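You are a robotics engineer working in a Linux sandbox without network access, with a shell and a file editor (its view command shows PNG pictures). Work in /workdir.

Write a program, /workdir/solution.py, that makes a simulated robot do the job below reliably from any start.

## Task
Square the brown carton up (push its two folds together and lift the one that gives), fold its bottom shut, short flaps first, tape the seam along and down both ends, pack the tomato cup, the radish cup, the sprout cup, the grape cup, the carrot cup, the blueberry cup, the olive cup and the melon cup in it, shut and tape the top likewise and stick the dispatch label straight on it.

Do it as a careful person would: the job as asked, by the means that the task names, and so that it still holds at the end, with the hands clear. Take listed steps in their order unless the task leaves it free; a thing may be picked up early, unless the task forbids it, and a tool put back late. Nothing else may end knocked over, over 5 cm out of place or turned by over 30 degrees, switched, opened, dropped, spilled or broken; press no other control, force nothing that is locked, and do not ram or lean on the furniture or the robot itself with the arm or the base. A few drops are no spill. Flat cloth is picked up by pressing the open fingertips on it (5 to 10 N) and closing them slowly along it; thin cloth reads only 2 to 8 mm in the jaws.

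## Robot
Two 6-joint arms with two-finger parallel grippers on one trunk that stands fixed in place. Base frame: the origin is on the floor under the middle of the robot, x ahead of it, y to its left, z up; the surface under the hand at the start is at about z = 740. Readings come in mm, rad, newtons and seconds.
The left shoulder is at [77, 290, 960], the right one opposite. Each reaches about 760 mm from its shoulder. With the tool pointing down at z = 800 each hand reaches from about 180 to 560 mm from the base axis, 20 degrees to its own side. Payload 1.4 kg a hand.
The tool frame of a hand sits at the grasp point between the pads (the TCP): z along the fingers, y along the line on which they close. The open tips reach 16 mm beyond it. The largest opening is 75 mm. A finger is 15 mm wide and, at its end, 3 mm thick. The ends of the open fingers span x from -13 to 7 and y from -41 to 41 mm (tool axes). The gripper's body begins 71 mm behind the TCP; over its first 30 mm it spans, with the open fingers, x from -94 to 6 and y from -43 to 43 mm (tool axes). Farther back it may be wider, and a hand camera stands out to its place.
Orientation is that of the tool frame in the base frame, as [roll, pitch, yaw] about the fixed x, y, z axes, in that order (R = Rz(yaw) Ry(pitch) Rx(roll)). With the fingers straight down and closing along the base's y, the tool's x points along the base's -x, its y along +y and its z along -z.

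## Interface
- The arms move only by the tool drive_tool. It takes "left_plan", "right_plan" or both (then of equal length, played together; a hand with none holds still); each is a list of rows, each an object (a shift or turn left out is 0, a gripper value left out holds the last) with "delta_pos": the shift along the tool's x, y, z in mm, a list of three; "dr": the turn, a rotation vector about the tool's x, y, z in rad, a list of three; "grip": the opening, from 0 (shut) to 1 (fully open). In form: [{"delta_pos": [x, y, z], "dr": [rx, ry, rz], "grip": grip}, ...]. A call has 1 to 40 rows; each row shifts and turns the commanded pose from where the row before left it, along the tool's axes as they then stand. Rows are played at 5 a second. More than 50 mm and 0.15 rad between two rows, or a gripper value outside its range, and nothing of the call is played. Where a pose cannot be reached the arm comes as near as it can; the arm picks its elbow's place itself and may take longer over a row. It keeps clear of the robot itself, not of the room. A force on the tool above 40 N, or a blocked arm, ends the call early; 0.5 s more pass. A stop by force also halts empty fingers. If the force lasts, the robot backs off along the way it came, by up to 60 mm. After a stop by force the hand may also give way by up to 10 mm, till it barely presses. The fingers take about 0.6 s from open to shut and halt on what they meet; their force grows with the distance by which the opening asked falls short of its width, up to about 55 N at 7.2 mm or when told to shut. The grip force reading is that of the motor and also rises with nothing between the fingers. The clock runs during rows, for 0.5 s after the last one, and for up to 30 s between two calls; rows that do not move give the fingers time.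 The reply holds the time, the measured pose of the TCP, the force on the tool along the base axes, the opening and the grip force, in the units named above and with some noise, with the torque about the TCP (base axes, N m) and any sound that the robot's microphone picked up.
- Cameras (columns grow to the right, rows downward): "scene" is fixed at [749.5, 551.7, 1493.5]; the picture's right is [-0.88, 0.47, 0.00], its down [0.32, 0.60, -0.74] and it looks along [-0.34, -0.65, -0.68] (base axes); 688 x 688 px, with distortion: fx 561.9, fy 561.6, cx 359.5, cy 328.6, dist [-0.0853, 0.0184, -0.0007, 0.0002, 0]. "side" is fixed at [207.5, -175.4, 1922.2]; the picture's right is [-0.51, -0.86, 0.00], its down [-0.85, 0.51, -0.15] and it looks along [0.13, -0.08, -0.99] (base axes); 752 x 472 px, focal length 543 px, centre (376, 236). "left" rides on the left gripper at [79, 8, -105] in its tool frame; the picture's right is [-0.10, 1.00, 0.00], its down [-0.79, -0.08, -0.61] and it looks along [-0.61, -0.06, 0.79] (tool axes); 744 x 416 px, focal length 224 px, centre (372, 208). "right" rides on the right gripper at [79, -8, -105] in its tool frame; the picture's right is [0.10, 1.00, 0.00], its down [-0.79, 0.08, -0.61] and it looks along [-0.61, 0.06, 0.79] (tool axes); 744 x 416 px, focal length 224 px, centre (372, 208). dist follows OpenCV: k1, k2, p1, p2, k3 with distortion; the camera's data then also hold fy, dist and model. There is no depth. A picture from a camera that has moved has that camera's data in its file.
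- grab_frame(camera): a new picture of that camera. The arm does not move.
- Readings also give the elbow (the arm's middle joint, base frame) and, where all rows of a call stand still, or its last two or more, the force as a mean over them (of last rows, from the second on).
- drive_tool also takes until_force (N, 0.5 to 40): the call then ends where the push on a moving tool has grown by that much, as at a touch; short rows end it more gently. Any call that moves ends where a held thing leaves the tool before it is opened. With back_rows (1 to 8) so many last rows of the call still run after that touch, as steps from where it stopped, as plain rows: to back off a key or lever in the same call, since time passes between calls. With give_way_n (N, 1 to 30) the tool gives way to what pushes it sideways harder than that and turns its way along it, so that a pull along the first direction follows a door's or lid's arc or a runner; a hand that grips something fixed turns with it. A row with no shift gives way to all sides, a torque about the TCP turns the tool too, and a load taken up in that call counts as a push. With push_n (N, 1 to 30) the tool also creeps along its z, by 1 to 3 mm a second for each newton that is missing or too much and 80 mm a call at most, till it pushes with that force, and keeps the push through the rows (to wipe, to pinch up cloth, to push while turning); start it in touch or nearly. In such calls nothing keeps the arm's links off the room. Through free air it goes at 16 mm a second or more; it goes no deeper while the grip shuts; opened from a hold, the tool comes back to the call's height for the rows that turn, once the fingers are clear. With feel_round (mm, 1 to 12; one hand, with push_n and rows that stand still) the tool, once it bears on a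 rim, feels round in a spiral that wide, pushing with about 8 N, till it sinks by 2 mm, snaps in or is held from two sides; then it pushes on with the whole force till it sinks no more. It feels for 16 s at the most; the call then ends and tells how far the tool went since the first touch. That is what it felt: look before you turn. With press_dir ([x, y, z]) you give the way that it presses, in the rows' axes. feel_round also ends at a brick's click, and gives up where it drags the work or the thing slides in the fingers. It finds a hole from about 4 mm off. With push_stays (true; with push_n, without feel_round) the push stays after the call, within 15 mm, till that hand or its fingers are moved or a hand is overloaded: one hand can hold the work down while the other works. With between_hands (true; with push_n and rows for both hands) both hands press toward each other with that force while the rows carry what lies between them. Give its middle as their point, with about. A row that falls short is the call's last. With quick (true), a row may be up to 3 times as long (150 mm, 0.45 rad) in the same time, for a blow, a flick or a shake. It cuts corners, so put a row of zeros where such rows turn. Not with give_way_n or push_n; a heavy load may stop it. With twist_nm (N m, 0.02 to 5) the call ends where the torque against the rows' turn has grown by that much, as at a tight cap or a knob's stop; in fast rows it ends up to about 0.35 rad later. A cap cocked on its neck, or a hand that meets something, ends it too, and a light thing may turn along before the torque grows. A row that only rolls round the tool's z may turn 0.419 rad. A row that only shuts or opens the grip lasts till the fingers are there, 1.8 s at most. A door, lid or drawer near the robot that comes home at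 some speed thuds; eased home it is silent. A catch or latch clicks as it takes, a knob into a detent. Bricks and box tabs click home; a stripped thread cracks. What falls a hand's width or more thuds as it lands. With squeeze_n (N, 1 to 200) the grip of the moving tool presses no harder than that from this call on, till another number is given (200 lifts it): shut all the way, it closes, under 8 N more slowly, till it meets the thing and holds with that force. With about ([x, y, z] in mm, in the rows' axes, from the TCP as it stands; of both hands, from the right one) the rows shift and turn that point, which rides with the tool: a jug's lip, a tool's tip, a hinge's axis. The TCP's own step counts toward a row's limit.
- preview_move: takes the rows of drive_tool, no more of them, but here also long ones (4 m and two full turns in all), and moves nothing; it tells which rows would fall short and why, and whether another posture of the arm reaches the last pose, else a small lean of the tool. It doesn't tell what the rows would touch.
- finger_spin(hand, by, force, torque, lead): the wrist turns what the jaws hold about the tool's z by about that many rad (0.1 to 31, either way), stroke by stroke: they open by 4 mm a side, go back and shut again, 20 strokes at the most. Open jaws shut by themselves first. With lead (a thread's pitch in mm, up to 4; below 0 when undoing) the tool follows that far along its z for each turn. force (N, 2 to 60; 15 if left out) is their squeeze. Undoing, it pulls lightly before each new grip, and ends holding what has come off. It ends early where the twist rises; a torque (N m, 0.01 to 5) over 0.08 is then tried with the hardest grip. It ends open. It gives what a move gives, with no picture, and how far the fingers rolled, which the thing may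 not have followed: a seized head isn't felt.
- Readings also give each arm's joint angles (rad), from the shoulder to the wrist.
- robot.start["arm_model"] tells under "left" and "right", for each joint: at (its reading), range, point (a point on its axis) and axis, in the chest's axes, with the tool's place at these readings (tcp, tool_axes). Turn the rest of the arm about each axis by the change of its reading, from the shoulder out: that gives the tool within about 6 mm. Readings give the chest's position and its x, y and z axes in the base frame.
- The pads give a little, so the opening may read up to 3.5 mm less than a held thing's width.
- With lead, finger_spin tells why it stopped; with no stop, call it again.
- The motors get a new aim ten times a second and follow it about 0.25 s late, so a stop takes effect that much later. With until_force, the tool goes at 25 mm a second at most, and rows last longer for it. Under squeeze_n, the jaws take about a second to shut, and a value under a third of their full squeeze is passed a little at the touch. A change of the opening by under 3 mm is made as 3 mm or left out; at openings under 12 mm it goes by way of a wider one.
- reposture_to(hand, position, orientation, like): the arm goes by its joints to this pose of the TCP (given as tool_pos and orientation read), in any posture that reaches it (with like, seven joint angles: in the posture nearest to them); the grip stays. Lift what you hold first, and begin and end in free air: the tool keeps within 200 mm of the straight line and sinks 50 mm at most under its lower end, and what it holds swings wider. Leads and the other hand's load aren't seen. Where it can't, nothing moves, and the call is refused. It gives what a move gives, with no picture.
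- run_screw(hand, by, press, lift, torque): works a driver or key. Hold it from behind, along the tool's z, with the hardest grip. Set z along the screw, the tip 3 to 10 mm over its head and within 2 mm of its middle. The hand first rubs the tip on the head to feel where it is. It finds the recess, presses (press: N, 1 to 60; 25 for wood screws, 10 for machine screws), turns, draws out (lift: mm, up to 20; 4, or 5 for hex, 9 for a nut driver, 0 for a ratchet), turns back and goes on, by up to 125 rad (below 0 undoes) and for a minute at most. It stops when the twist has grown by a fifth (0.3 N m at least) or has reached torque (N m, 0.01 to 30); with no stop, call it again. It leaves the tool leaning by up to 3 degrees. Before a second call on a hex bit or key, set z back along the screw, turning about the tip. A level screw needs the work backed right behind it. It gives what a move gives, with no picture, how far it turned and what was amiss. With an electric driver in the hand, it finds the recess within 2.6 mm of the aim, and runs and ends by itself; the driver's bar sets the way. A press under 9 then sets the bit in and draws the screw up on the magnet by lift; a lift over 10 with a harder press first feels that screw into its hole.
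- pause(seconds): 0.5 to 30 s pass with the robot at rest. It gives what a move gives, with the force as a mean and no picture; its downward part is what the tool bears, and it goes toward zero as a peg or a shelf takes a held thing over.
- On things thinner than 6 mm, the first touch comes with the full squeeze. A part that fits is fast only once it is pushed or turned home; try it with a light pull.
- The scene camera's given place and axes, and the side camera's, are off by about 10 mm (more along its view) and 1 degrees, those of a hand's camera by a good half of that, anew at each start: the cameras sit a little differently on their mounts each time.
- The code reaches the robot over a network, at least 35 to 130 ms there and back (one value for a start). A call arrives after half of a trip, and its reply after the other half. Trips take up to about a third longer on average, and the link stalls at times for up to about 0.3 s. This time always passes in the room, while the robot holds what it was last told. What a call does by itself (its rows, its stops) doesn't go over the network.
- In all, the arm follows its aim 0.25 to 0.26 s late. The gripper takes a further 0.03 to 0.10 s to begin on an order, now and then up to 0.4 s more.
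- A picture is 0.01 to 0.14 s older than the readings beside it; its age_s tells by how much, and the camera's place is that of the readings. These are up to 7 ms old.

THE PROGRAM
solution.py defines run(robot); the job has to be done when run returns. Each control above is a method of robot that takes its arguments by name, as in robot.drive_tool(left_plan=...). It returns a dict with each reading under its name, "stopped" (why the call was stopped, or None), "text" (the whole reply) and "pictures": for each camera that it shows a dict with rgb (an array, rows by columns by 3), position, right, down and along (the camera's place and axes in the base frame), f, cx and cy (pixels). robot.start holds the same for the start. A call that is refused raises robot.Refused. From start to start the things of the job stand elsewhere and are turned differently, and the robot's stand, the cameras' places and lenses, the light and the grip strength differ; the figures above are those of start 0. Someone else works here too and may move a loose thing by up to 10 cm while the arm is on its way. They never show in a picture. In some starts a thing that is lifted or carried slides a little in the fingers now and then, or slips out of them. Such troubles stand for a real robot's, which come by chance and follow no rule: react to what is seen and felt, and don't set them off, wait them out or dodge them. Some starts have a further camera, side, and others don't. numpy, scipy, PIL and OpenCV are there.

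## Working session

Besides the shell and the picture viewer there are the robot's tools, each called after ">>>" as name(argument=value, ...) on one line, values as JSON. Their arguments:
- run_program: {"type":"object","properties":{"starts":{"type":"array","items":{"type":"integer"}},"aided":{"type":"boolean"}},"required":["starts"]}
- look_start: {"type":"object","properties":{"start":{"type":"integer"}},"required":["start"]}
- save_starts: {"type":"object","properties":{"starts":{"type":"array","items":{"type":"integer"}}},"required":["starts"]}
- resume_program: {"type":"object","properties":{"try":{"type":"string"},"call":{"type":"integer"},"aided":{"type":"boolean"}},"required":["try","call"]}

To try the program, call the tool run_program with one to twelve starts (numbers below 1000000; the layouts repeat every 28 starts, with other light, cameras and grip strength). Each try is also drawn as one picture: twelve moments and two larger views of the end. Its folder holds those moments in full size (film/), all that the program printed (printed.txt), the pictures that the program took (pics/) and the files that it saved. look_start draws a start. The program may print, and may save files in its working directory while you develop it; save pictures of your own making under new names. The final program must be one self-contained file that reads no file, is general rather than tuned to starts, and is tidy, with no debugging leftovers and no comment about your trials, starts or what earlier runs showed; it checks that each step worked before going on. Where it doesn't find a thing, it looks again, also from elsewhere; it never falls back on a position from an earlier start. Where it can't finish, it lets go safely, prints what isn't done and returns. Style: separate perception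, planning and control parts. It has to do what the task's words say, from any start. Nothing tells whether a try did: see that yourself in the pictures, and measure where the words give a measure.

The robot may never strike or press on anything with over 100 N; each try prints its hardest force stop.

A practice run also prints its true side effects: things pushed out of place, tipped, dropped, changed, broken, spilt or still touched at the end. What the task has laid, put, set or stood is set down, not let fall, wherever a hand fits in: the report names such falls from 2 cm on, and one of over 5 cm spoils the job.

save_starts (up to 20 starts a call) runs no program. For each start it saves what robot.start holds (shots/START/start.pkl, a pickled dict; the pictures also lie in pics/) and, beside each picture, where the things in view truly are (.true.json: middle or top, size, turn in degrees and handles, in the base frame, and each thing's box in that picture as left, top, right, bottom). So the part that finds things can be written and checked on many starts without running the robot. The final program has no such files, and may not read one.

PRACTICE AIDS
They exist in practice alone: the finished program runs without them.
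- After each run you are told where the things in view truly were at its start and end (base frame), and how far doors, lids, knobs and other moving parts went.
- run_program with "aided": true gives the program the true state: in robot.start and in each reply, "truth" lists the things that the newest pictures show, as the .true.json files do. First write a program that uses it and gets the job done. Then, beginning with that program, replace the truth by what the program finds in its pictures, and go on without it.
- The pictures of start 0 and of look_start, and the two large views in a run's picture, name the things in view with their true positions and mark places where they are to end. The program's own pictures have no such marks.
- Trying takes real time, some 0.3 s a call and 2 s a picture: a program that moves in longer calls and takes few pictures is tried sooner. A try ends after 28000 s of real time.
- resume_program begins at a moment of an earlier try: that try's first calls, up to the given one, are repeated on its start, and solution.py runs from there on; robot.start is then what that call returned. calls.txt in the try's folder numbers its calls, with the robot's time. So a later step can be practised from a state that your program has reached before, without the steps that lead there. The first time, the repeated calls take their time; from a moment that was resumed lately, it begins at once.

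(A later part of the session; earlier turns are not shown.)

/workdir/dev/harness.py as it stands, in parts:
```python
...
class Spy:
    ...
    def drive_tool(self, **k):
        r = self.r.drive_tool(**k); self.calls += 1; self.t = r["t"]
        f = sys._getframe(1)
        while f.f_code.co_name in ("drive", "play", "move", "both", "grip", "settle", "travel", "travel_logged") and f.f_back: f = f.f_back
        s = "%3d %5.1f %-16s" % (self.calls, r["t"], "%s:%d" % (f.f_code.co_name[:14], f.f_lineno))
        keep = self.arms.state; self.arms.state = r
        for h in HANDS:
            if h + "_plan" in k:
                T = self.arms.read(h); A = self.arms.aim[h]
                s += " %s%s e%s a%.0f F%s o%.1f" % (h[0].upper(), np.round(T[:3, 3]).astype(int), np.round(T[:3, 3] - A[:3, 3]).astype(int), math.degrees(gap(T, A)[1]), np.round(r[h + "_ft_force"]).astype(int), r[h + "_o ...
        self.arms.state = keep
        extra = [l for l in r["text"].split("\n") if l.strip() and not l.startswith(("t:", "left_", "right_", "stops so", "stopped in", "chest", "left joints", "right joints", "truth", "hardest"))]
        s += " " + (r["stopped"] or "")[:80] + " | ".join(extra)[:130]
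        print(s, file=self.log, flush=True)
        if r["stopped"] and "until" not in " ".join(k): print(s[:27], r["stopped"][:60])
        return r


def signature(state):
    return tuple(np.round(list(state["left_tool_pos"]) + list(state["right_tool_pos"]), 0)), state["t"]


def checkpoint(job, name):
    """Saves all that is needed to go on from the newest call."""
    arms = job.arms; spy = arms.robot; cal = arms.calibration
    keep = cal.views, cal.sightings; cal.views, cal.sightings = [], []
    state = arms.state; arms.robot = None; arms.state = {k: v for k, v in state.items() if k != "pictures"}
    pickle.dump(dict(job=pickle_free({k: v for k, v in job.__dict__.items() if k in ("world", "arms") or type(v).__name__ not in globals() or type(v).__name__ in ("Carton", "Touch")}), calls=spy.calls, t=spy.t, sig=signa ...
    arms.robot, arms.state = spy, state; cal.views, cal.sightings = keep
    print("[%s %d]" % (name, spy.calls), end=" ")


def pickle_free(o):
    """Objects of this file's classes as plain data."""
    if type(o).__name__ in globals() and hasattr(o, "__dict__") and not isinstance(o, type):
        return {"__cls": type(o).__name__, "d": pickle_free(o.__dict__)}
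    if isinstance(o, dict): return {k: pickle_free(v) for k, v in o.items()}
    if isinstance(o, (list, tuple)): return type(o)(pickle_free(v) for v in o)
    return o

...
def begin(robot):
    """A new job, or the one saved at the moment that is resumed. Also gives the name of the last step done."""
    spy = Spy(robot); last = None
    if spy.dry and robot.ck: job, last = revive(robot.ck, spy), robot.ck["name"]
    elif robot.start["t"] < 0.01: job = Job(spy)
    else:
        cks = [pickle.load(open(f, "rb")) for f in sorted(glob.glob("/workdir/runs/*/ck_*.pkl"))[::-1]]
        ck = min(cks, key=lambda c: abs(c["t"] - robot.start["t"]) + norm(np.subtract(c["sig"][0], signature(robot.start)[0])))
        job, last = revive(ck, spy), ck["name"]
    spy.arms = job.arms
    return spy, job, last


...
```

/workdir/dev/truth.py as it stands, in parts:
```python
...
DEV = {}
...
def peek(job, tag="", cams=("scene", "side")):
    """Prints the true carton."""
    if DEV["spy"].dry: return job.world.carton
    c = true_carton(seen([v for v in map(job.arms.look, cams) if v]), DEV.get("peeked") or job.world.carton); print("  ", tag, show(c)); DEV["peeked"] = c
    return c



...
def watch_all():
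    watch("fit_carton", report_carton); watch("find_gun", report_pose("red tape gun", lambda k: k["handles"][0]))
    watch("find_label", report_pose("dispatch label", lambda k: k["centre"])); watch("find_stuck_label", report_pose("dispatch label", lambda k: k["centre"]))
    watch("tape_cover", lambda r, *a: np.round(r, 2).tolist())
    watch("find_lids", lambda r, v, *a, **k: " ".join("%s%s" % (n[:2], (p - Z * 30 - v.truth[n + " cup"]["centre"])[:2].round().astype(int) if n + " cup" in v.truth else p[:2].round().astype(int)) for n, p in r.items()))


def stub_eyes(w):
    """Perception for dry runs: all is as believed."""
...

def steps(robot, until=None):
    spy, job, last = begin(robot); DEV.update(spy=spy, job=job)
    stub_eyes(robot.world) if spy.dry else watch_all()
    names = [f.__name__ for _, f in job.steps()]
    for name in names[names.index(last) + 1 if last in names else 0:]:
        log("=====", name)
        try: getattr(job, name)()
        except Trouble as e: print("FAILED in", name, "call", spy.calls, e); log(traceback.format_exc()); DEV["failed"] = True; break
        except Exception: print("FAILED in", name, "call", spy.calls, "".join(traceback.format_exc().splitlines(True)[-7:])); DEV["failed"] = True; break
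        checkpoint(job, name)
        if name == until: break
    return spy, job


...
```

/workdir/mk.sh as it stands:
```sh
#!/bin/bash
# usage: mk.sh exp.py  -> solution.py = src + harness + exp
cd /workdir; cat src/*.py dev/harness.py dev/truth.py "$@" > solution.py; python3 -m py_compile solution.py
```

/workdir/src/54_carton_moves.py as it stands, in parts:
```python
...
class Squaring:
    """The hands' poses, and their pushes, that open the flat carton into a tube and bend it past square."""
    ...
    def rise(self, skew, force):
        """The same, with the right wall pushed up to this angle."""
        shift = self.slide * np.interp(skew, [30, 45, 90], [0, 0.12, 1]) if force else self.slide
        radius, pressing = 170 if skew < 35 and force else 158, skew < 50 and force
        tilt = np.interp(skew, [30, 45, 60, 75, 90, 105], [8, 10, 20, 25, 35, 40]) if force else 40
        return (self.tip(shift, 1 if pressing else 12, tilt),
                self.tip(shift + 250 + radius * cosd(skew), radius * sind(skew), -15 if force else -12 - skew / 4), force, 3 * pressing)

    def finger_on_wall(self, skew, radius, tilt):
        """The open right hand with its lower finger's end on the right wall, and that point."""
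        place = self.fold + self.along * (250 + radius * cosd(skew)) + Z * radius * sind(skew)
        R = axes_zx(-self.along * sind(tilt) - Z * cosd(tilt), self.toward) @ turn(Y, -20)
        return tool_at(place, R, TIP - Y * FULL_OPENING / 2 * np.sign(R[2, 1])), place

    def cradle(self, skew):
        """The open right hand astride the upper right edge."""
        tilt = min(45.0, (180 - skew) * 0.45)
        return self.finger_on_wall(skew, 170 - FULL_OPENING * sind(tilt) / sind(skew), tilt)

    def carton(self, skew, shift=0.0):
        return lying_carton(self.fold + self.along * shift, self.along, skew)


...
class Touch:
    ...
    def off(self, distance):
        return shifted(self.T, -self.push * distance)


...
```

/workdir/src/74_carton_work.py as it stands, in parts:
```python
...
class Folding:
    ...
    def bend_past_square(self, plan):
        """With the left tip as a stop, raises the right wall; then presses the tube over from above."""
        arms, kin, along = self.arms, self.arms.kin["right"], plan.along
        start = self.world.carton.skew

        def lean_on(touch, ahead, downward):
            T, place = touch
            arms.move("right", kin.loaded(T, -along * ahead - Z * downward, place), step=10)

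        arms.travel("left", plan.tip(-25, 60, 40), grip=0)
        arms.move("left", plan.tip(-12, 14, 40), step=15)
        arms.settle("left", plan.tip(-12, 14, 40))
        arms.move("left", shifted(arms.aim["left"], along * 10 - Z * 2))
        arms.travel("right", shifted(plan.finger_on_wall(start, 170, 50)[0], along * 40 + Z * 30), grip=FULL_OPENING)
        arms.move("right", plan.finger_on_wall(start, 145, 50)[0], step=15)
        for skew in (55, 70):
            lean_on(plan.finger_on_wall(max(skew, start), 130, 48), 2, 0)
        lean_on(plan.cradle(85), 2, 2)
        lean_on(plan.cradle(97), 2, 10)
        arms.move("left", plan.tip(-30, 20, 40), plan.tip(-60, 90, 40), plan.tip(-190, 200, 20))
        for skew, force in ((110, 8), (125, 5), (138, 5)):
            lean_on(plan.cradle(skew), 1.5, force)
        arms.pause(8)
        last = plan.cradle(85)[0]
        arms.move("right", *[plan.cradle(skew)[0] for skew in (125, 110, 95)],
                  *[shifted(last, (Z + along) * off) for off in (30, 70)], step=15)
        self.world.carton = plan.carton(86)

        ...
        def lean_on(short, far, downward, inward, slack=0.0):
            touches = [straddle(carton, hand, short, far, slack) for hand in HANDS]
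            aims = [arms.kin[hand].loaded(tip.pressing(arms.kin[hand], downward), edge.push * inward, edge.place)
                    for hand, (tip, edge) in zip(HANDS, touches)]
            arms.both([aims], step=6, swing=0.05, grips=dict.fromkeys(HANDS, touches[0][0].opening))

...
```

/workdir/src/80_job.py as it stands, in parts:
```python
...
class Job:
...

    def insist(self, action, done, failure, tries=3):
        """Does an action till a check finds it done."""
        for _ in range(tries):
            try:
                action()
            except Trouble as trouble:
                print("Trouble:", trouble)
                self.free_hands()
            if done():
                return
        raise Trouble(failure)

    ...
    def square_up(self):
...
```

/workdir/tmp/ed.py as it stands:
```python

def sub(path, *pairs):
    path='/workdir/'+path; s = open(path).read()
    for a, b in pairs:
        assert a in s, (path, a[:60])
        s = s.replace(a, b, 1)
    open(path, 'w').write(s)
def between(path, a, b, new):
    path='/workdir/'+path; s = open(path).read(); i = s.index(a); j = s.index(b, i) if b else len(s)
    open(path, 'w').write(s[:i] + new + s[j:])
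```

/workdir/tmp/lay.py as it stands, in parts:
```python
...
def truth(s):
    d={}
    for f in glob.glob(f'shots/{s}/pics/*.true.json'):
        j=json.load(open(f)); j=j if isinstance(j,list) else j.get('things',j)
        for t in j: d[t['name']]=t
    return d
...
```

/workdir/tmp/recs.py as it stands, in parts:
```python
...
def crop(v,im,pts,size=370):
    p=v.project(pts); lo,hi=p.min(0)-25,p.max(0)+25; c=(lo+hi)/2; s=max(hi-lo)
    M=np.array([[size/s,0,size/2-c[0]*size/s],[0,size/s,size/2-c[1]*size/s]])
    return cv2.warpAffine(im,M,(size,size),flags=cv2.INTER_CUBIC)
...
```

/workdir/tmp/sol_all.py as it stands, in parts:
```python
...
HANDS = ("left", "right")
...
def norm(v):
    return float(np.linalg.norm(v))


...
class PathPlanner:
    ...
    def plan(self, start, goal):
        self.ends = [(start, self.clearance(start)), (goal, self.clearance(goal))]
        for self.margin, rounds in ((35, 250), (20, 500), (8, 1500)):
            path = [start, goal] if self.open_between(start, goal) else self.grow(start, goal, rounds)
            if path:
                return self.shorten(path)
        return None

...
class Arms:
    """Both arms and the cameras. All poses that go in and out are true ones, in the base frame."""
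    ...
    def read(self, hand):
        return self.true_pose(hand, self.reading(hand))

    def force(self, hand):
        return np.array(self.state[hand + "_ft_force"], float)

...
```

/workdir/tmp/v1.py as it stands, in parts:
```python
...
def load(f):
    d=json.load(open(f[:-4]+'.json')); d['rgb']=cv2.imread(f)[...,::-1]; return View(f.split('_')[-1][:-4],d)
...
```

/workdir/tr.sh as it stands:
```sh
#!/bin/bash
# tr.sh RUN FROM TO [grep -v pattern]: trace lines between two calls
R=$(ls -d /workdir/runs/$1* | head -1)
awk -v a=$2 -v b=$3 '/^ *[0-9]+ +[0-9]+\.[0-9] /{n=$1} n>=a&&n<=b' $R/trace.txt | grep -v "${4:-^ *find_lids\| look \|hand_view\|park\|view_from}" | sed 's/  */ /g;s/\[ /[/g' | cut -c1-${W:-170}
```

```bash
cd /workdir; W=200 ./tr.sh 102_start29 186 200 'find_lids\|anchor' | head -24; ls runs/102_start29 runs/102_start29/film
```

```text
186 353.9 lean_on:2359 R[403 -188 902] e[18 -3 15] a6 F[-2 -22 22] o75.6 
187 355.7 bend_past_squa:2371 L[403 85 796] e[-3 -142 -159] a19 F[1 -1 0] o0.0 stopped in row 4 (right hand): the held thing left the tool; the commanded pose 
188 358.6 bend_past_squa:2371 L[404 223 947] e[-2 -5 -8] a1 F[5 -1 0] o0.0 R[403 -179 901] e[18 6 15] a6 F[0 -4 18] o75.2 
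189 360.0 lean_on:2359 R[397 -138 902] e[11 14 18] a7 F[-2 -7 15] o75.2 
190 361.6 lean_on:2359 R[401 -90 899] e[11 24 26] a10 F[-4 -11 23] o75.2 
191 363.0 lean_on:2359 R[414 -52 906] e[22 35 54] a18 F[-2 0 5] o74.8 stopped in row 4 (right hand): the force on the tool passed its limit at 41 N (t
193 376.2 bend_past_squa:2376 R[391 -286 966] e[-5 -6 2] a4 F[-4 4 -2] o74.8 
194 380.1 hand_view:2012 L[297 156 1082] e[-1 -7 -9] a1 F[2 2 2] o0.0 
196 380.9 look left rw=43 rbf=0 bw=136 rtf=0 bbf=0 ([417.0, 69.0, 742.0], -90.0, 0)
197 385.3 hand_view:2012 R[287 -236 1123] e[1 3 2] a3 F[-2 0 -4] o74.8 
199 386.2 look right lbf=0 lw=43 bbf=0 bw=136 rbf=0 ([417.0, 69.0, 742.0], -90.0, 0)
200 386.2 look scene lbf=0 lw=43 bbf=0 bw=136 rbf=0 ltf=1 
runs/102_start29:
calls.txt
ck_59_survey.pkl
ck_76_ready_gun.pkl
film
film.png
looks.pkl
pics
printed.txt
solution.py
trace.txt

runs/102_start29/film:
00_0s.png
01_25s.png
02_56s.png
03_84s.png
04_112s.png
05_160s.png
06_187s.png
07_234s.png
08_266s.png
09_315s.png
10_354s.png
11_396s.png
```

```bash
cd /workdir; python3 -c "
from PIL import Image
im=Image.open('runs/102_start29/film/10_354s.png'); print(im.size)
w,h=im.size
im.crop((int(w*0.2),int(h*0.15),int(w*0.8),int(h*0.8))).resize((900,int(900*0.65*h/(0.6*w)))).save('tmp/m.png')"
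```

```text
(640, 400)
```

View /workdir/tmp/m.png

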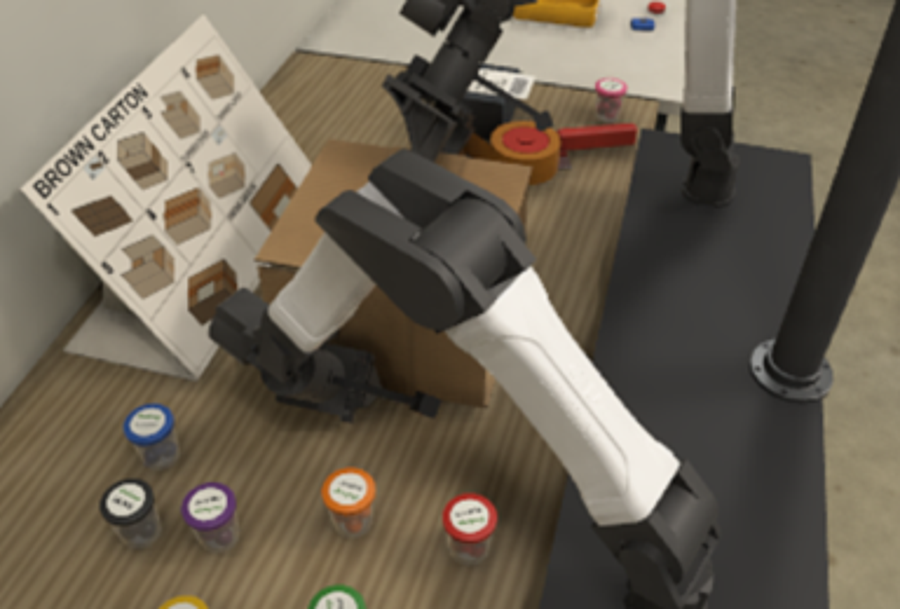

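```bash
cd /workdir; cat > tmp/e.py <<'EOF'
exec(open('/workdir/tmp/ed.py').read())
sub('dev/harness.py',
('''def checkpoint(job, name):
    """Saves all that is needed to go on from the newest call."""
    arms = job.arms; spy = arms.robot; cal = arms.calibration
''','''def checkpoint(job, name):
    """Saves all that is needed to go on from the newest call."""
    spy = job.arms.robot
    open("ck_%d_%s.pkl" % (spy.calls, name), "wb").write(snapshot(job, name))
    print("[%s %d]" % (name, spy.calls), end=" ")


def moment(job):
    spy = job.arms.robot
    if not spy.dry and spy.calls != getattr(spy, "noted", -1):
        spy.noted = spy.calls
        with open("moments.pkl", "ab") as f: pickle.dump((spy.t, signature(job.arms.state)[0], snapshot(job, DEV.get("done"))), f)


def snapshot(job, name):
    arms = job.arms; spy = arms.robot; cal = arms.calibration
'''),
('''    pickle.dump(dict(job=''','''    blob = pickle.dumps(dict(job='''),
(''', truth=spy.truth), open("ck_%d_%s.pkl" % (spy.calls, name), "wb"))''',''', truth=spy.truth))'''),
('''    print("[%s %d]" % (name, spy.calls), end=" ")


def pickle_free''','''    return blob


def records(path):
    with open(path, "rb") as f:
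        while True:
            try: yield pickle.load(f)
            except EOFError: return


def pickle_free'''),
('''        ck = min(cks, key=lambda c: abs(c["t"] - robot.start["t"]) + norm(np.subtract(c["sig"][0], signature(robot.start)[0])))
''','''        def off(t, sig): return abs(t - robot.start["t"]) + norm(np.subtract(sig, signature(robot.start)[0]))
        ck = min(cks, key=lambda c: off(c["t"], c["sig"][0])); best = off(ck["t"], ck["sig"][0])
        for f in sorted(glob.glob("/workdir/runs/*/moments.pkl"))[::-1]:
            if best < 2.5: break
            for t, sig, blob in records(f):
                if off(t, sig) < best: best, ck = off(t, sig), pickle.loads(blob)
        print("resumed at", ck["calls"], "off %.1f" % best)
'''))
sub('dev/truth.py',
('''    spy, job, last = begin(robot); DEV.update(spy=spy, job=job)
    stub_eyes(robot.world) if spy.dry else watch_all()
''','''    spy, job, last = started(robot)
'''),
('''def steps(robot, until=None):
''','''def started(robot):
    if "job" not in DEV:
        spy, job, last = begin(robot); DEV.update(spy=spy, job=job, done=last)
        stub_eyes(robot.world) if spy.dry else watch_all()
    return DEV["spy"], DEV["job"], DEV["done"]


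def with_moment(f):
    def g(self, *a, **k):
        if "job" in DEV: moment(DEV["job"])
        return f(self, *a, **k)
    g.__name__ = f.__name__
    return g
for _n in ("drive", "look", "pause", "anchor"): setattr(Arms, _n, with_moment(getattr(Arms, _n)))


def steps(robot, until=None):
'''),
('''        checkpoint(job, name)
        if name == until''','''        DEV["done"] = name; checkpoint(job, name)
        if name == until'''))
sub('dev/harness.py', ('in ("drive", "play",','in ("drive", "g", "play",'))
sub('src/54_carton_moves.py', ('158, skew < 50 and force\n','158, skew < 50 and force > 0\n'), ('force, 3 * pressing)','force, 6 * pressing)'))
EOF
python3 tmp/e.py
cat > dev/x9.py <<'EOF'


def run(robot):
    spy, job, last = started(robot)
    _move = Arms.move
    def move(self, hand, *a, **k):
        r = _move(self, hand, *a, **k)
        if sys._getframe(1).f_code.co_name == "lean_on":
            print(spy.calls, "L", self.read("left")[:3, 3].round(), self.force("left").round(), "R", self.force("right").round(), end=""); peek(job)
        return r
    Arms.move = move
    def insist(action, done, failure, tries=3):
        action(); done()
    job.insist = insist
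    job.square_up()
EOF
./mk.sh dev/x9.py; cat dry.sh; ./dry.sh 102_start29 76 2>&1 | tail -5
```

```text
#!/bin/bash
# dry.sh RUN CALL [lines]: dry run, shows warnings and the verdict
cd /workdir; python3 dev/fake.py $1 $2 > tmp/dry.txt 2>&1; rc=$?
grep -v "^$" tmp/dry.txt | grep "!!" | cut -c1-200 | head -5; tail -n ${3:-0} tmp/dry.txt | cut -c1-220
if [ $rc = 0 ]; then echo DRY OK; else grep -v '^ *[~^]*$' tmp/dry.txt | tail -n 6 | cut -c1-200; echo DRY FAIL; fi
DRY OK
```

>>> resume_program(try="102_start29", call=76, aided=true)

```text
start 29: the program crashed; ended at 185 s after 0 calls; force stops 0; side effects: none; picture: runs/103_start29/film.png
truly, at the start (base frame, mm): brown carton middle [335.0, -35.0, 742.0], turned -90.0 degrees; tomato cup middle [284.0, 150.0, 770.0], turned 17.0 degrees; brown carton inside top [293.0, -35.0, 828.0], turned -90.0 degrees; radish cup middle [228.0, -645.0, 770.0], turned -120.0 degrees; sprout cup middle [343.0, 353.0, 770.0], turned -63.0 degrees; grape cup middle [508.0, 279.0, 770.0], turned 29.0 degrees; carrot cup middle [512.0, -65.0, 770.0], turned -14.0 degrees; blueberry cup middle [619.0, 201.0, 770.0], turned -165.0 degrees; olive cup middle [591.0, 297.0, 770.0], turned 170.0 degrees; melon cup middle [578.0, 90.0, 770.0], turned -9.0 degrees; dispatch label middle [410.0, -575.0, 815.0], turned -90.0 degrees; brown carton left wall middle [335.0, 5.0, 749.0], turned to 2.0 degrees (shut 90.0, open 0.0); brown carton left bottom flap middle [248.0, 5.0, 749.0], turned to 0.0 degrees (shut 90.0, open 0.0); brown carton back wall middle [335.0, -205.0, 752.0], turned to 178.0 degrees (shut 90.0, open 0.0); brown carton back bottom flap middle [244.0, -205.0, 752.0], turned to 0.0 degrees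 (shut 90.0, open 0.0); brown carton left top flap middle [422.0, 5.0, 749.0], turned to 0.0 degrees (shut 90.0, open 0.0)
truly, at the end (base frame, mm): brown carton middle [335.0, -35.0, 742.0], turned -90.0 degrees; tomato cup middle [284.0, 150.0, 770.0], turned 17.0 degrees; brown carton inside top [293.0, -35.0, 828.0], turned -90.0 degrees; radish cup middle [228.0, -645.0, 770.0], turned -120.0 degrees; sprout cup middle [343.0, 353.0, 770.0], turned -63.0 degrees; grape cup middle [508.0, 279.0, 770.0], turned 29.0 degrees; carrot cup middle [512.0, -65.0, 770.0], turned -14.0 degrees; blueberry cup middle [619.0, 201.0, 770.0], turned -165.0 degrees; olive cup middle [591.0, 297.0, 770.0], turned 170.0 degrees; melon cup middle [578.0, 90.0, 770.0], turned -9.0 degrees; dispatch label middle [410.0, -575.0, 815.0], turned -90.0 degrees; red tape gun middle [306.0, -477.0, 769.0], turned 24.0 degrees; label feeder middle [436.0, -575.0, 777.0], turned -90.0 degrees; brown carton back bottom flap middle [244.0, -205.0, 752.0], turned to 0.0 degrees (shut 90.0, open 0.0); brown carton back wall middle [335.0, -205.0, 752.0], turned to 178.0 degrees (shut 90.0, open 0.0); brown carton back top flap middle [426.0, -205.0, 752.0], turned to 0.0 degrees (shut 90.0, open 0.0)
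truly, parts that move: brown carton left wall turns from 90 (shut) to 0 (open) degrees: 2 at the start, 2 to 2 on the way, 2 at the end; brown carton left bottom flap turns from 90 (shut) to 0 (open) degrees: 0 at the start, 0 to 0 on the way, 0 at the end; brown carton back wall turns from 90 (shut) to 0 (open) degrees: 178 at the start, 178 to 178 on the way, 178 at the end; brown carton back bottom flap turns from 90 (shut) to 0 (open) degrees: 0 at the start, 0 to 0 on the way, 0 at the end; brown carton left top flap turns from 90 (shut) to 0 (open) degrees: 0 at the start, 0 to 0 on the way, 0 at the end; brown carton back top flap turns from 90 (shut) to 0 (open) degrees: 0 at the start, 0 to 0 on the way, 0 at the end; brown carton front bottom flap turns from 90 (shut) to 0 (open) degrees: 0 at the start, 0 to 0 on the way, 0 at the end; brown carton front top flap turns from 90 (shut) to 0 (open) degrees: 0 at the start, 0 to 0 on the way, 0 at the end
4, in <module>
  File "solution.py", line 3186, in run
    job.square_up()
    ~~~~~~~~~~~~~^^
  File "solution.py", line 2739, in square_up
    self.insist(pop, lambda: skew() > 20, "the carton does not open")
    ~~~~~~~~~~~^^^^^^^^^^^^^^^^^^^^^^^^^^^^^^^^^^^^^^^^^^^^^^^^^^^^^^
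  File "solution.py", line 3184, in insist
    action(); done()
    ~~~~~~^^
  File "solution.py", line 2733, in pop
    self.make_room()
    ~~~~~~~~~~~~~~^^
  File "solution.py", line 2719, in make_room
    self.handling.clear(np.vstack([hands, filling(shapes)]))
    ~~~~~~~~~~~~~~~~~~~^^^^^^^^^^^^^^^^^^^^^^^^^^^^^^^^^^^^^
  File "solution.py", line 2270, in clear
    self.shift_cup(name, foot, balls)
    ~~~~~~~~~~~~~~^^^^^^^^^^^^^^^^^^^
  File "solution.py", line 2210, in shift_cup
    arms, world, hand = self.arms, self.world, self.hand_for(name)
                                               ~~~~~~~~~~~~~^^^^^^
  File "solution.py", line 2168, in hand_for
    self.arms.park(OTHER[hand])
    ~~~~~~~~~~~~~~^^^^^^^^^^^^^
  File "solution.py", line 1946, in park
    self.travel(hand, place)
    ~~~~~~~~~~~^^^^^^^^^^^^^
  File "solution.py", line 3164, in travel_logged
    try: return _travel(self, hand, goal, grip, room, pace)
                ~~~~~~~^^^^^^^^^^^^^^^^^^^^^^^^^^^^^^^^^^^^
  File "solution.py", line 1982, in travel
    why = self.play({hand: rows[1:]}, {hand: grip})
  File "solution.py", line 1876, in play
    played, why = self.drive({hand: path[:40] for hand, path in paths.items()}, grips or {}, options)
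                  ~~~~~~~~~~^^^^^^^^^^^^^^^^^^^^^^^^^^^^^^^^^^^^^^^^^^^^^^^^^^^^^^^^^^^^^^^^^^^^^^^^^
  File "solution.py", line 3103, in g
    if "job" in DEV: moment(DEV["job"])
                     ~~~~~~^^^^^^^^^^^^
  File "solution.py", line 2913, in moment
    with open("moments.pkl", "ab") as f: pickle.dump((spy.t, signature(job.arms.state)[0], snapshot(job, DEV.get("done"))), f)
                                                                                           ~~~~~~~~^^^^^^^^^^^^^^^^^^^^^^
  File "solution.py", line 2920, in snapshot
    blob = pickle.dumps(dict(job=pickle_free({k: v for k, v in job.__dict__.items() if k in ("world", "arms") or type(v).__name__ not in globals() or type(v).__name__ in ("Carton", "Touch")}), calls=spy.calls, t=spy.t, sig=signature(state), name=name, cams=list(spy.start["pictures"]), truth=spy.truth))
AttributeError: Can't get local object 'run.<locals>.insist'
```

```bash
cd /workdir; cat > tmp/e.py <<'EOF'
exec(open('/workdir/tmp/ed.py').read())
sub('dev/harness.py', ('''    if not spy.dry and spy.calls != getattr''','''    if spy.dry and spy.calls % 50 == 0: snapshot(job, None)
    if not spy.dry and spy.calls != getattr'''))
sub('dev/x9.py', ('def insist(action','def insist(self, action'), ('job.insist = insist','Job.insist = insist'))
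EOF
python3 tmp/e.py; ./mk.sh dev/x9.py; ./dry.sh 102_start29 76 2>&1 | tail -5
```

```text
DRY OK
```

>>> resume_program(try="102_start29", call=76, aided=true)

```text
start 29: the program ran to its end; ended at 391 s after 141 calls; force stops 0; side effects: none; picture: runs/104_start29/film.png
truly, at the start (base frame, mm): brown carton middle [335.0, -35.0, 742.0], turned -90.0 degrees; tomato cup middle [284.0, 150.0, 770.0], turned 17.0 degrees; brown carton inside top [293.0, -35.0, 828.0], turned -90.0 degrees; radish cup middle [228.0, -645.0, 770.0], turned -120.0 degrees; sprout cup middle [343.0, 353.0, 770.0], turned -63.0 degrees; grape cup middle [508.0, 279.0, 770.0], turned 29.0 degrees; carrot cup middle [512.0, -65.0, 770.0], turned -14.0 degrees; blueberry cup middle [619.0, 201.0, 770.0], turned -165.0 degrees; olive cup middle [591.0, 297.0, 770.0], turned 170.0 degrees; melon cup middle [578.0, 90.0, 770.0], turned -9.0 degrees; dispatch label middle [410.0, -575.0, 815.0], turned -90.0 degrees; brown carton left wall middle [335.0, 5.0, 749.0], turned to 2.0 degrees (shut 90.0, open 0.0); brown carton left bottom flap middle [248.0, 5.0, 749.0], turned to 0.0 degrees (shut 90.0, open 0.0); brown carton back wall middle [335.0, -205.0, 752.0], turned to 178.0 degrees (shut 90.0, open 0.0); brown carton back bottom flap middle [244.0, -205.0, 752.0], turned to 0.0 degrees (shut 90.0, open 0.0); brown carton left top flap middle [422.0, 5.0, 749.0], turned to 0.0 degrees (shut 90.0, open 0.0)
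truly, at the end (base frame, mm): brown carton middle [409.0, -79.0, 742.0], turned -89.0 degrees; tomato cup middle [249.0, 225.0, 770.0], turned 29.0 degrees; radish cup middle [228.0, -645.0, 770.0], turned -120.0 degrees; sprout cup middle [343.0, 353.0, 770.0], turned -63.0 degrees; grape cup middle [508.0, 279.0, 770.0], turned 29.0 degrees; carrot cup middle [376.0, 225.0, 770.0], turned -3.0 degrees; blueberry cup middle [619.0, 201.0, 770.0], turned -165.0 degrees; olive cup middle [591.0, 297.0, 770.0], turned 170.0 degrees; melon cup middle [476.0, 399.0, 770.0], turned 26.0 degrees; dispatch label middle [410.0, -575.0, 815.0], turned -90.0 degrees; brown carton back bottom flap middle [318.0, -74.0, 915.0], turned to 0.0 degrees (shut 90.0, open 0.0); brown carton back wall middle [409.0, -72.0, 915.0], turned to 87.5 degrees (shut 90.0, open 0.0); brown carton left bottom flap middle [319.0, 50.0, 829.0], turned to 0.0 degrees (shut 90.0, open 0.0); brown carton right bottom flap middle [324.0, -204.0, 828.0], turned to -0.0 degrees (shut 90.0, open 0.0); brown carton left wall middle [407.0, 51.0, 829.0], turned to 92.5 degrees (shut 90.0, open 0.0); brown carton right wall middle [411.0, -202.0, 829.0], turned to 92.5 degrees (shut 90.0, open 0.0)
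truly, parts that move: brown carton left wall turns from 90 (shut) to 0 (open) degrees: 2 at the start, 2 to 118.5 on the way, 92.5 at the end; brown carton left bottom flap turns from 90 (shut) to 0 (open) degrees: 0 at the start, 0 to 0 on the way, 0 at the end; brown carton back wall turns from 90 (shut) to 0 (open) degrees: 178 at the start, 45 to 178 on the way, 87.5 at the end; brown carton back bottom flap turns from 90 (shut) to 0 (open) degrees: 0 at the start, 0 to 0 on the way, 0 at the end; brown carton left top flap turns from 90 (shut) to 0 (open) degrees: 0 at the start, 0 to 2.2 on the way, 1.4 at the end; brown carton back top flap turns from 90 (shut) to 0 (open) degrees: 0 at the start, 0 to 0 on the way, 0 at the end; brown carton front bottom flap turns from 90 (shut) to 0 (open) degrees: 0 at the start, 0 to 0.1 on the way, 0.1 at the end; brown carton front top flap turns from 90 (shut) to 0 (open) degrees: 0 at the start, 0 to 0 on the way, 0 at the end
resumed at 76 off 0.1
185 L [405.  45. 763.] [-3.  2.  3.] R [ 4. -4. -1.]    at [ 406. -138.  813.] yaw -91 pitch 90 roll 0 skew 54 up [0, 0, 1, -1] low [0, 0, 0, 0]
188 L [405.  46. 763.] [-2.  2.  2.] R [ 4. -4. -1.]    at [ 406. -119.  824.] yaw -91 pitch 90 roll 0 skew 71 up [0, 0, 1, -1] low [0, 0, 0, 0]
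191 L [405.  51. 759.] [-0.  6.  3.] R [  2. -12.   8.]    at [411. -98. 828.] yaw -89 pitch 90 roll 0 skew 82 up [0, 0, 1, -1] low [0, 0, 0, 0]
194 L [406.  56. 758.] [ 2. 10.  4.] R [ -5. -21.  20.]    at [413. -83. 829.] yaw -89 pitch 90 roll -0 skew 88 up [0, 0, 1, -1] low [0, 0, 0, 0]
197 359.7 bend_past_squa:23 stopped in row 4 (right hand): the held thing left the tool;
199 L [406. 221. 946.] [ 1. -0. -2.] R [-3. -7. 15.]    at [413. -33. 828.] yaw -88 pitch 90 roll -0 skew 91 up [0, 0, 1, 0] low [0, 0, 0, 0]
202 L [406. 221. 946.] [ 2.  0. -1.] R [ 1.  1. 18.]    at [415.  13. 825.] yaw -88 pitch 90 roll 0 skew 106 up [0, 0, 1, 0] low [0, 0, 0, 0]
205 L [407. 221. 946.] [ 1. -0. -1.] R [-1.  2.  4.]    at [411.   9. 803.] yaw -89 pitch 90 roll 0 skew 135 up [0, 0, 0, 0] low [0, 0, 0, 0]
```

```bash
cd /workdir; for r in runs/09[2-8]* runs/102_start94 runs/102_start138 runs/104*; do [ -f $r/trace.txt ] && grep -q lean_on $r/trace.txt && { echo $r; grep "lean_on" $r/trace.txt | sed 's/  */ /g;s/\[ /[/g' | cut -d' ' -f1,4-13 | sed -n 3,7p; }; done 2>/dev/null | cut -c1-90; ls runs/104_start29/pics | sed -n 1,200p | grep "19[0-9]" | head -12
```

```text
runs/093_start6
128 R[357 -223 901] e[7 -4 6] a2 F[1 -12 7]
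129 R[361 -198 904] e[20 -2 16] a7 F[-2 -23 21]
131 R[366 -160 910] e[24 4 26] a9 F[-5 -14 10]
132 R[365 -121 903] e[21 5 30] a8 F[-5 -17 24]
133 R[366 -115 905] e[22 -17 53] a11 F[-3 -4 11]
runs/096_start0
168 R[386 -187 894] e[1 -1 0] a0 F[4 -3 0]
169 R[375 -165 887] e[1 -1 0] a0 F[5 -1 -2]
171 R[370 -133 884] e[-1 -2 0] a0 F[-1 -1 -2]
172 R[370 -96 873] e[1 -2 1] a0 F[-3 -2 0]
173 R[365 -66 854] e[0 1 2] a1 F[-3 -5 1]
runs/097_start0
171 R[391 -215 899] e[8 -3 5] a2 F[3 -13 9]
172 R[389 -183 902] e[16 7 14] a6 F[1 -3 12]
174 R[382 -147 894] e[11 10 10] a5 F[4 0 6]
175 R[377 -113 879] e[7 6 6] a3 F[-4 0 3]
176 R[376 -83 864] e[8 9 12] a4 F[-3 -7 14]
runs/102_start94
143 R[422 -206 900] e[2 2 6] a2 F[5 -3 4]
144 R[423 -177 899] e[11 9 14] a5 F[5 -2 8]
146 R[426 -145 892] e[9 8 9] a4 F[-2 0 4]
147 R[428 -112 876] e[5 4 4] a2 F[4 1 1]
148 R[435 -80 863] e[9 7 12] a4 F[-3 -7 16]
runs/102_start138
188 R[385 -206 900] e[2 4 6] a2 F[4 -3 3]
189 R[386 -177 898] e[9 9 12] a5 F[4 -2 8]
191 R[388 -146 892] e[7 8 9] a3 F[1 0 3]
192 R[390 -113 876] e[2 3 4] a2 F[-3 -2 1]
193 R[397 -80 864] e[7 8 13] a4 F[-4 -9 19]
runs/104_start29
191 R[400 -213 899] e[8 -4 5] a2 F[2 -12 8]
194 R[401 -189 902] e[17 -4 15] a6 F[-5 -21 20]
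199 R[401 -140 903] e[14 13 19] a7 F[-3 -7 15]
202 R[405 -87 898] e[14 28 26] a10 F[1 1 18]
205 R[400 -67 863] e[8 20 11] a6 F[-1 2 4]
```

```bash
cd /workdir; grep -n "bend_past_squa" runs/104_start29/trace.txt | head -1 | cut -c1-60; cat > tmp/e.py <<'EOF'
exec(open('/workdir/tmp/ed.py').read())
sub('src/74_carton_work.py', ('''        for skew in (55, 70):
            lean_on(plan.finger_on_wall(max(skew, start), 130, 48), 2, 0)
        lean_on(plan.cradle(85), 2, 2)
        lean_on(plan.cradle(97), 2, 10)
''','''        for skew, radius in ((55, 130), (70, 135), (85, 140), (101, 140)):
            lean_on(plan.finger_on_wall(max(skew, start), radius, 48), 3, 0)
        lean_on(plan.cradle(101), 2, 7)
'''), ('((110, 8), (125, 5), (138, 5))','((113, 7), (126, 5), (138, 3))'))
sub('dev/x9.py', ('''    job.square_up()
''','''    job.folding.bend_past_square(Squaring(job.world.carton, job.site)); job.eyes.carton(*HANDS); peek(job)
'''))
EOF
python3 tmp/e.py; ./mk.sh dev/x9.py; sed -n 1,200p dev/fake.py | grep -n "ck\b\|glob" | head
```

```text
131:179 342.3 bend_past_squa:2361 L[405  71 815] e[-1  4  3]
2:import sys,glob,os,pickle,numpy as np
4:G={'__name__':'sol'}; SOL=os.environ.get('SOL','solution.py'); exec(compile(open(SOL).read(),os.path.abspath(SOL),'exec'),G); globals().update({k:v for k,v in G.items() if k not in('__name__','run')})
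6:import traceback
11:    def __init__(self,state,tr,pics,ck=None):
12:        self.start=dict(state,truth=tr,pictures=pics); self.s={k:v for k,v in state.items() if k!='pictures'}; self.tr=tr; self.pics=pics; self.ck=ck
13:        if ck: a=thaw(ck['job'])['arms']; self.kin=a.nominal; self.T=a.command
34:                if 'grip' in r: self.s[h+'_opening']=r['grip']*75 or next((HELD[f.name] for f in traceback.extract_stack()[::-1][:7] if f.name in HELD),0)
43:    f=glob.glob(f'/workdir/runs/{a.zfill(3)}*/ck_{b}_*.pkl')[0]; ck=pickle.load(open(f,'rb'))
44:    return Fake(thaw(ck['job'])['arms'].state,list(ck['truth'].values()),pickle.load(open('/workdir/shots/0/start.pkl','rb'))['pictures'],ck)
```

>>> resume_program(try="104_start29", call=178, aided=true)

```text
start 29: the program ran to its end; ended at 389 s after 41 calls; force stops 0; side effects: none; picture: runs/105_start29/film.png
truly, at the start (base frame, mm): brown carton middle [335.0, -35.0, 742.0], turned -90.0 degrees; tomato cup middle [284.0, 150.0, 770.0], turned 17.0 degrees; brown carton inside top [293.0, -35.0, 828.0], turned -90.0 degrees; radish cup middle [228.0, -645.0, 770.0], turned -120.0 degrees; sprout cup middle [343.0, 353.0, 770.0], turned -63.0 degrees; grape cup middle [508.0, 279.0, 770.0], turned 29.0 degrees; carrot cup middle [512.0, -65.0, 770.0], turned -14.0 degrees; blueberry cup middle [619.0, 201.0, 770.0], turned -165.0 degrees; olive cup middle [591.0, 297.0, 770.0], turned 170.0 degrees; melon cup middle [578.0, 90.0, 770.0], turned -9.0 degrees; dispatch label middle [410.0, -575.0, 815.0], turned -90.0 degrees; brown carton left wall middle [335.0, 5.0, 749.0], turned to 2.0 degrees (shut 90.0, open 0.0); brown carton left bottom flap middle [248.0, 5.0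, 749.0], turned to 0.0 degrees (shut 90.0, open 0.0); brown carton back wall middle [335.0, -205.0, 752.0], turned to 178.0 degrees (shut 90.0, open 0.0); brown carton back bottom flap middle [244.0, -205.0, 752.0], turned to 0.0 degrees (shut 90.0, open 0.0); brown carton left top flap middle [422.0, 5.0, 749.0], turned to 0.0 degrees (shut 90.0, open 0.0)
truly, at the end (base frame, mm): brown carton middle [413.0, -67.0, 742.0], turned -91.0 degrees; tomato cup middle [249.0, 225.0, 770.0], turned 29.0 degrees; radish cup middle [228.0, -645.0, 770.0], turned -120.0 degrees; sprout cup middle [343.0, 353.0, 770.0], turned -63.0 degrees; grape cup middle [508.0, 279.0, 770.0], turned 29.0 degrees; carrot cup middle [376.0, 225.0, 770.0], turned -3.0 degrees; blueberry cup middle [619.0, 201.0, 770.0], turned -165.0 degrees; olive cup middle [591.0, 297.0, 770.0], turned 170.0 degrees; melon cup middle [476.0, 399.0, 770.0], turned 26.0 degrees; dispatch label middle [410.0, -575.0, 815.0], turned -90.0 degrees; brown carton right bottom flap middle [323.0, -188.0, 828.0], turned to -0.0 degrees (shut 90.0, open 0.0); brown carton right wall middle [411.0, -190.0, 829.0], turned to 92.8 degrees (shut 90.0, open 0.0); brown carton back bottom flap middle [322.0, -57.0, 915.0], turned to 0.0 degrees (shut 90.0, open 0.0); brown carton back wall middle [413.0, -59.0, 915.0], turned to 87.2 degrees (shut 90.0, open 0.0); brown carton left bottom flap middle [328.0, 65.0, 828.0], turned to 0.0 degrees (shut 90.0, open 0.0); brown carton right top flap middle [498.0, -191.0, 828.0], turned to -0.0 degrees (shut 90.0, open 0.0)
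truly, parts that move: brown carton left wall turns from 90 (shut) to 0 (open) degrees: 2 at the start, 2 to 118.5 on the way, 92.8 at the end; brown carton left bottom flap turns from 90 (shut) to 0 (open) degrees: 0 at the start, 0 to 0 on the way, 0 at the end; brown carton back wall turns from 90 (shut) to 0 (open) degrees: 178 at the start, 45 to 178 on the way, 87.2 at the end; brown carton back bottom flap turns from 90 (shut) to 0 (open) degrees: 0 at the start, 0 to 0 on the way, 0 at the end; brown carton left top flap turns from 90 (shut) to 0 (open) degrees: 0 at the start, 0 to 2.2 on the way, 1.4 at the end; brown carton back top flap turns from 90 (shut) to 0 (open) degrees: 0 at the start, 0 to 0 on the way, 0 at the end; brown carton front bottom flap turns from 90 (shut) to 0 (open) degrees: 0 at the start, 0 to 0 on the way, 0 at the end; brown carton front top flap turns from 90 (shut) to 0 (open) degrees: 0 at the start, 0 to 0 on the way, 0 at the end
resumed at 175 off 1.3
182 L [406.  59. 763.] [-3.  2.  2.] R [ 4. -4. -1.]    at [ 405. -123.  814.] yaw -91 pitch 90 roll 0 skew 56 up [0, 0, 0, 0] low [1, 0, 0, 0]
185 L [406.  59. 763.] [-2.  2.  2.] R [ 6. -4. -2.]    at [ 405. -105.  826.] yaw -91 pitch 90 roll 1 skew 70 up [0, 0, 0, 0] low [1, 0, 0, 0]
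188 L [407.  59. 762.] [-4.  4.  2.] R [ 4. -3. -0.]    at [406. -83. 833.] yaw -91 pitch 90 roll 2 skew 86 up [0, 0, 0, 0] low [1, 0, 0, 0]
191 L [407.  60. 761.] [-3.  2.  1.] R [ 4. -2.  0.]    at [406. -60. 826.] yaw -92 pitch 90 roll -0 skew 105 up [0, 0, 0, 0] low [1, 0, 0, 0]
194 L [407.  61. 761.] [-3.  4.  2.] R [ 2. -2.  5.]    at [407. -58. 825.] yaw -92 pitch 90 roll 0 skew 106 up [0, 0, 0, 0] low [1, 0, 0, 0]
198 L [405. 241. 956.] [-1. -0. -2.] R [-4. -0.  3.]    at [407. -42. 819.] yaw -92 pitch 90 roll -0 skew 118 up [0, 0, 0, 0] low [1, 0, 0, 0]
201 L [405. 241. 956.] [-1. -1. -2.] R [-2. -1.  2.]    at [407. -26. 808.] yaw -92 pitch 90 roll 0 skew 131 up [0, 0, 0, 0] low [1, 0, 0, 0]
204 L [405. 241. 956.] [ 0. -0. -1.] R [ 1. -6. 15.]    at [415.   1. 803.] yaw -91 pitch 90 roll 0 skew 135 up [0, 0, 0, 0] low [1, 0, 0, 0]
    at [413. -63. 828.] yaw -91 pitch 90 roll -0 skew 93 up [0, 0, 0, 0] low [1, 0, 0, 0]
```

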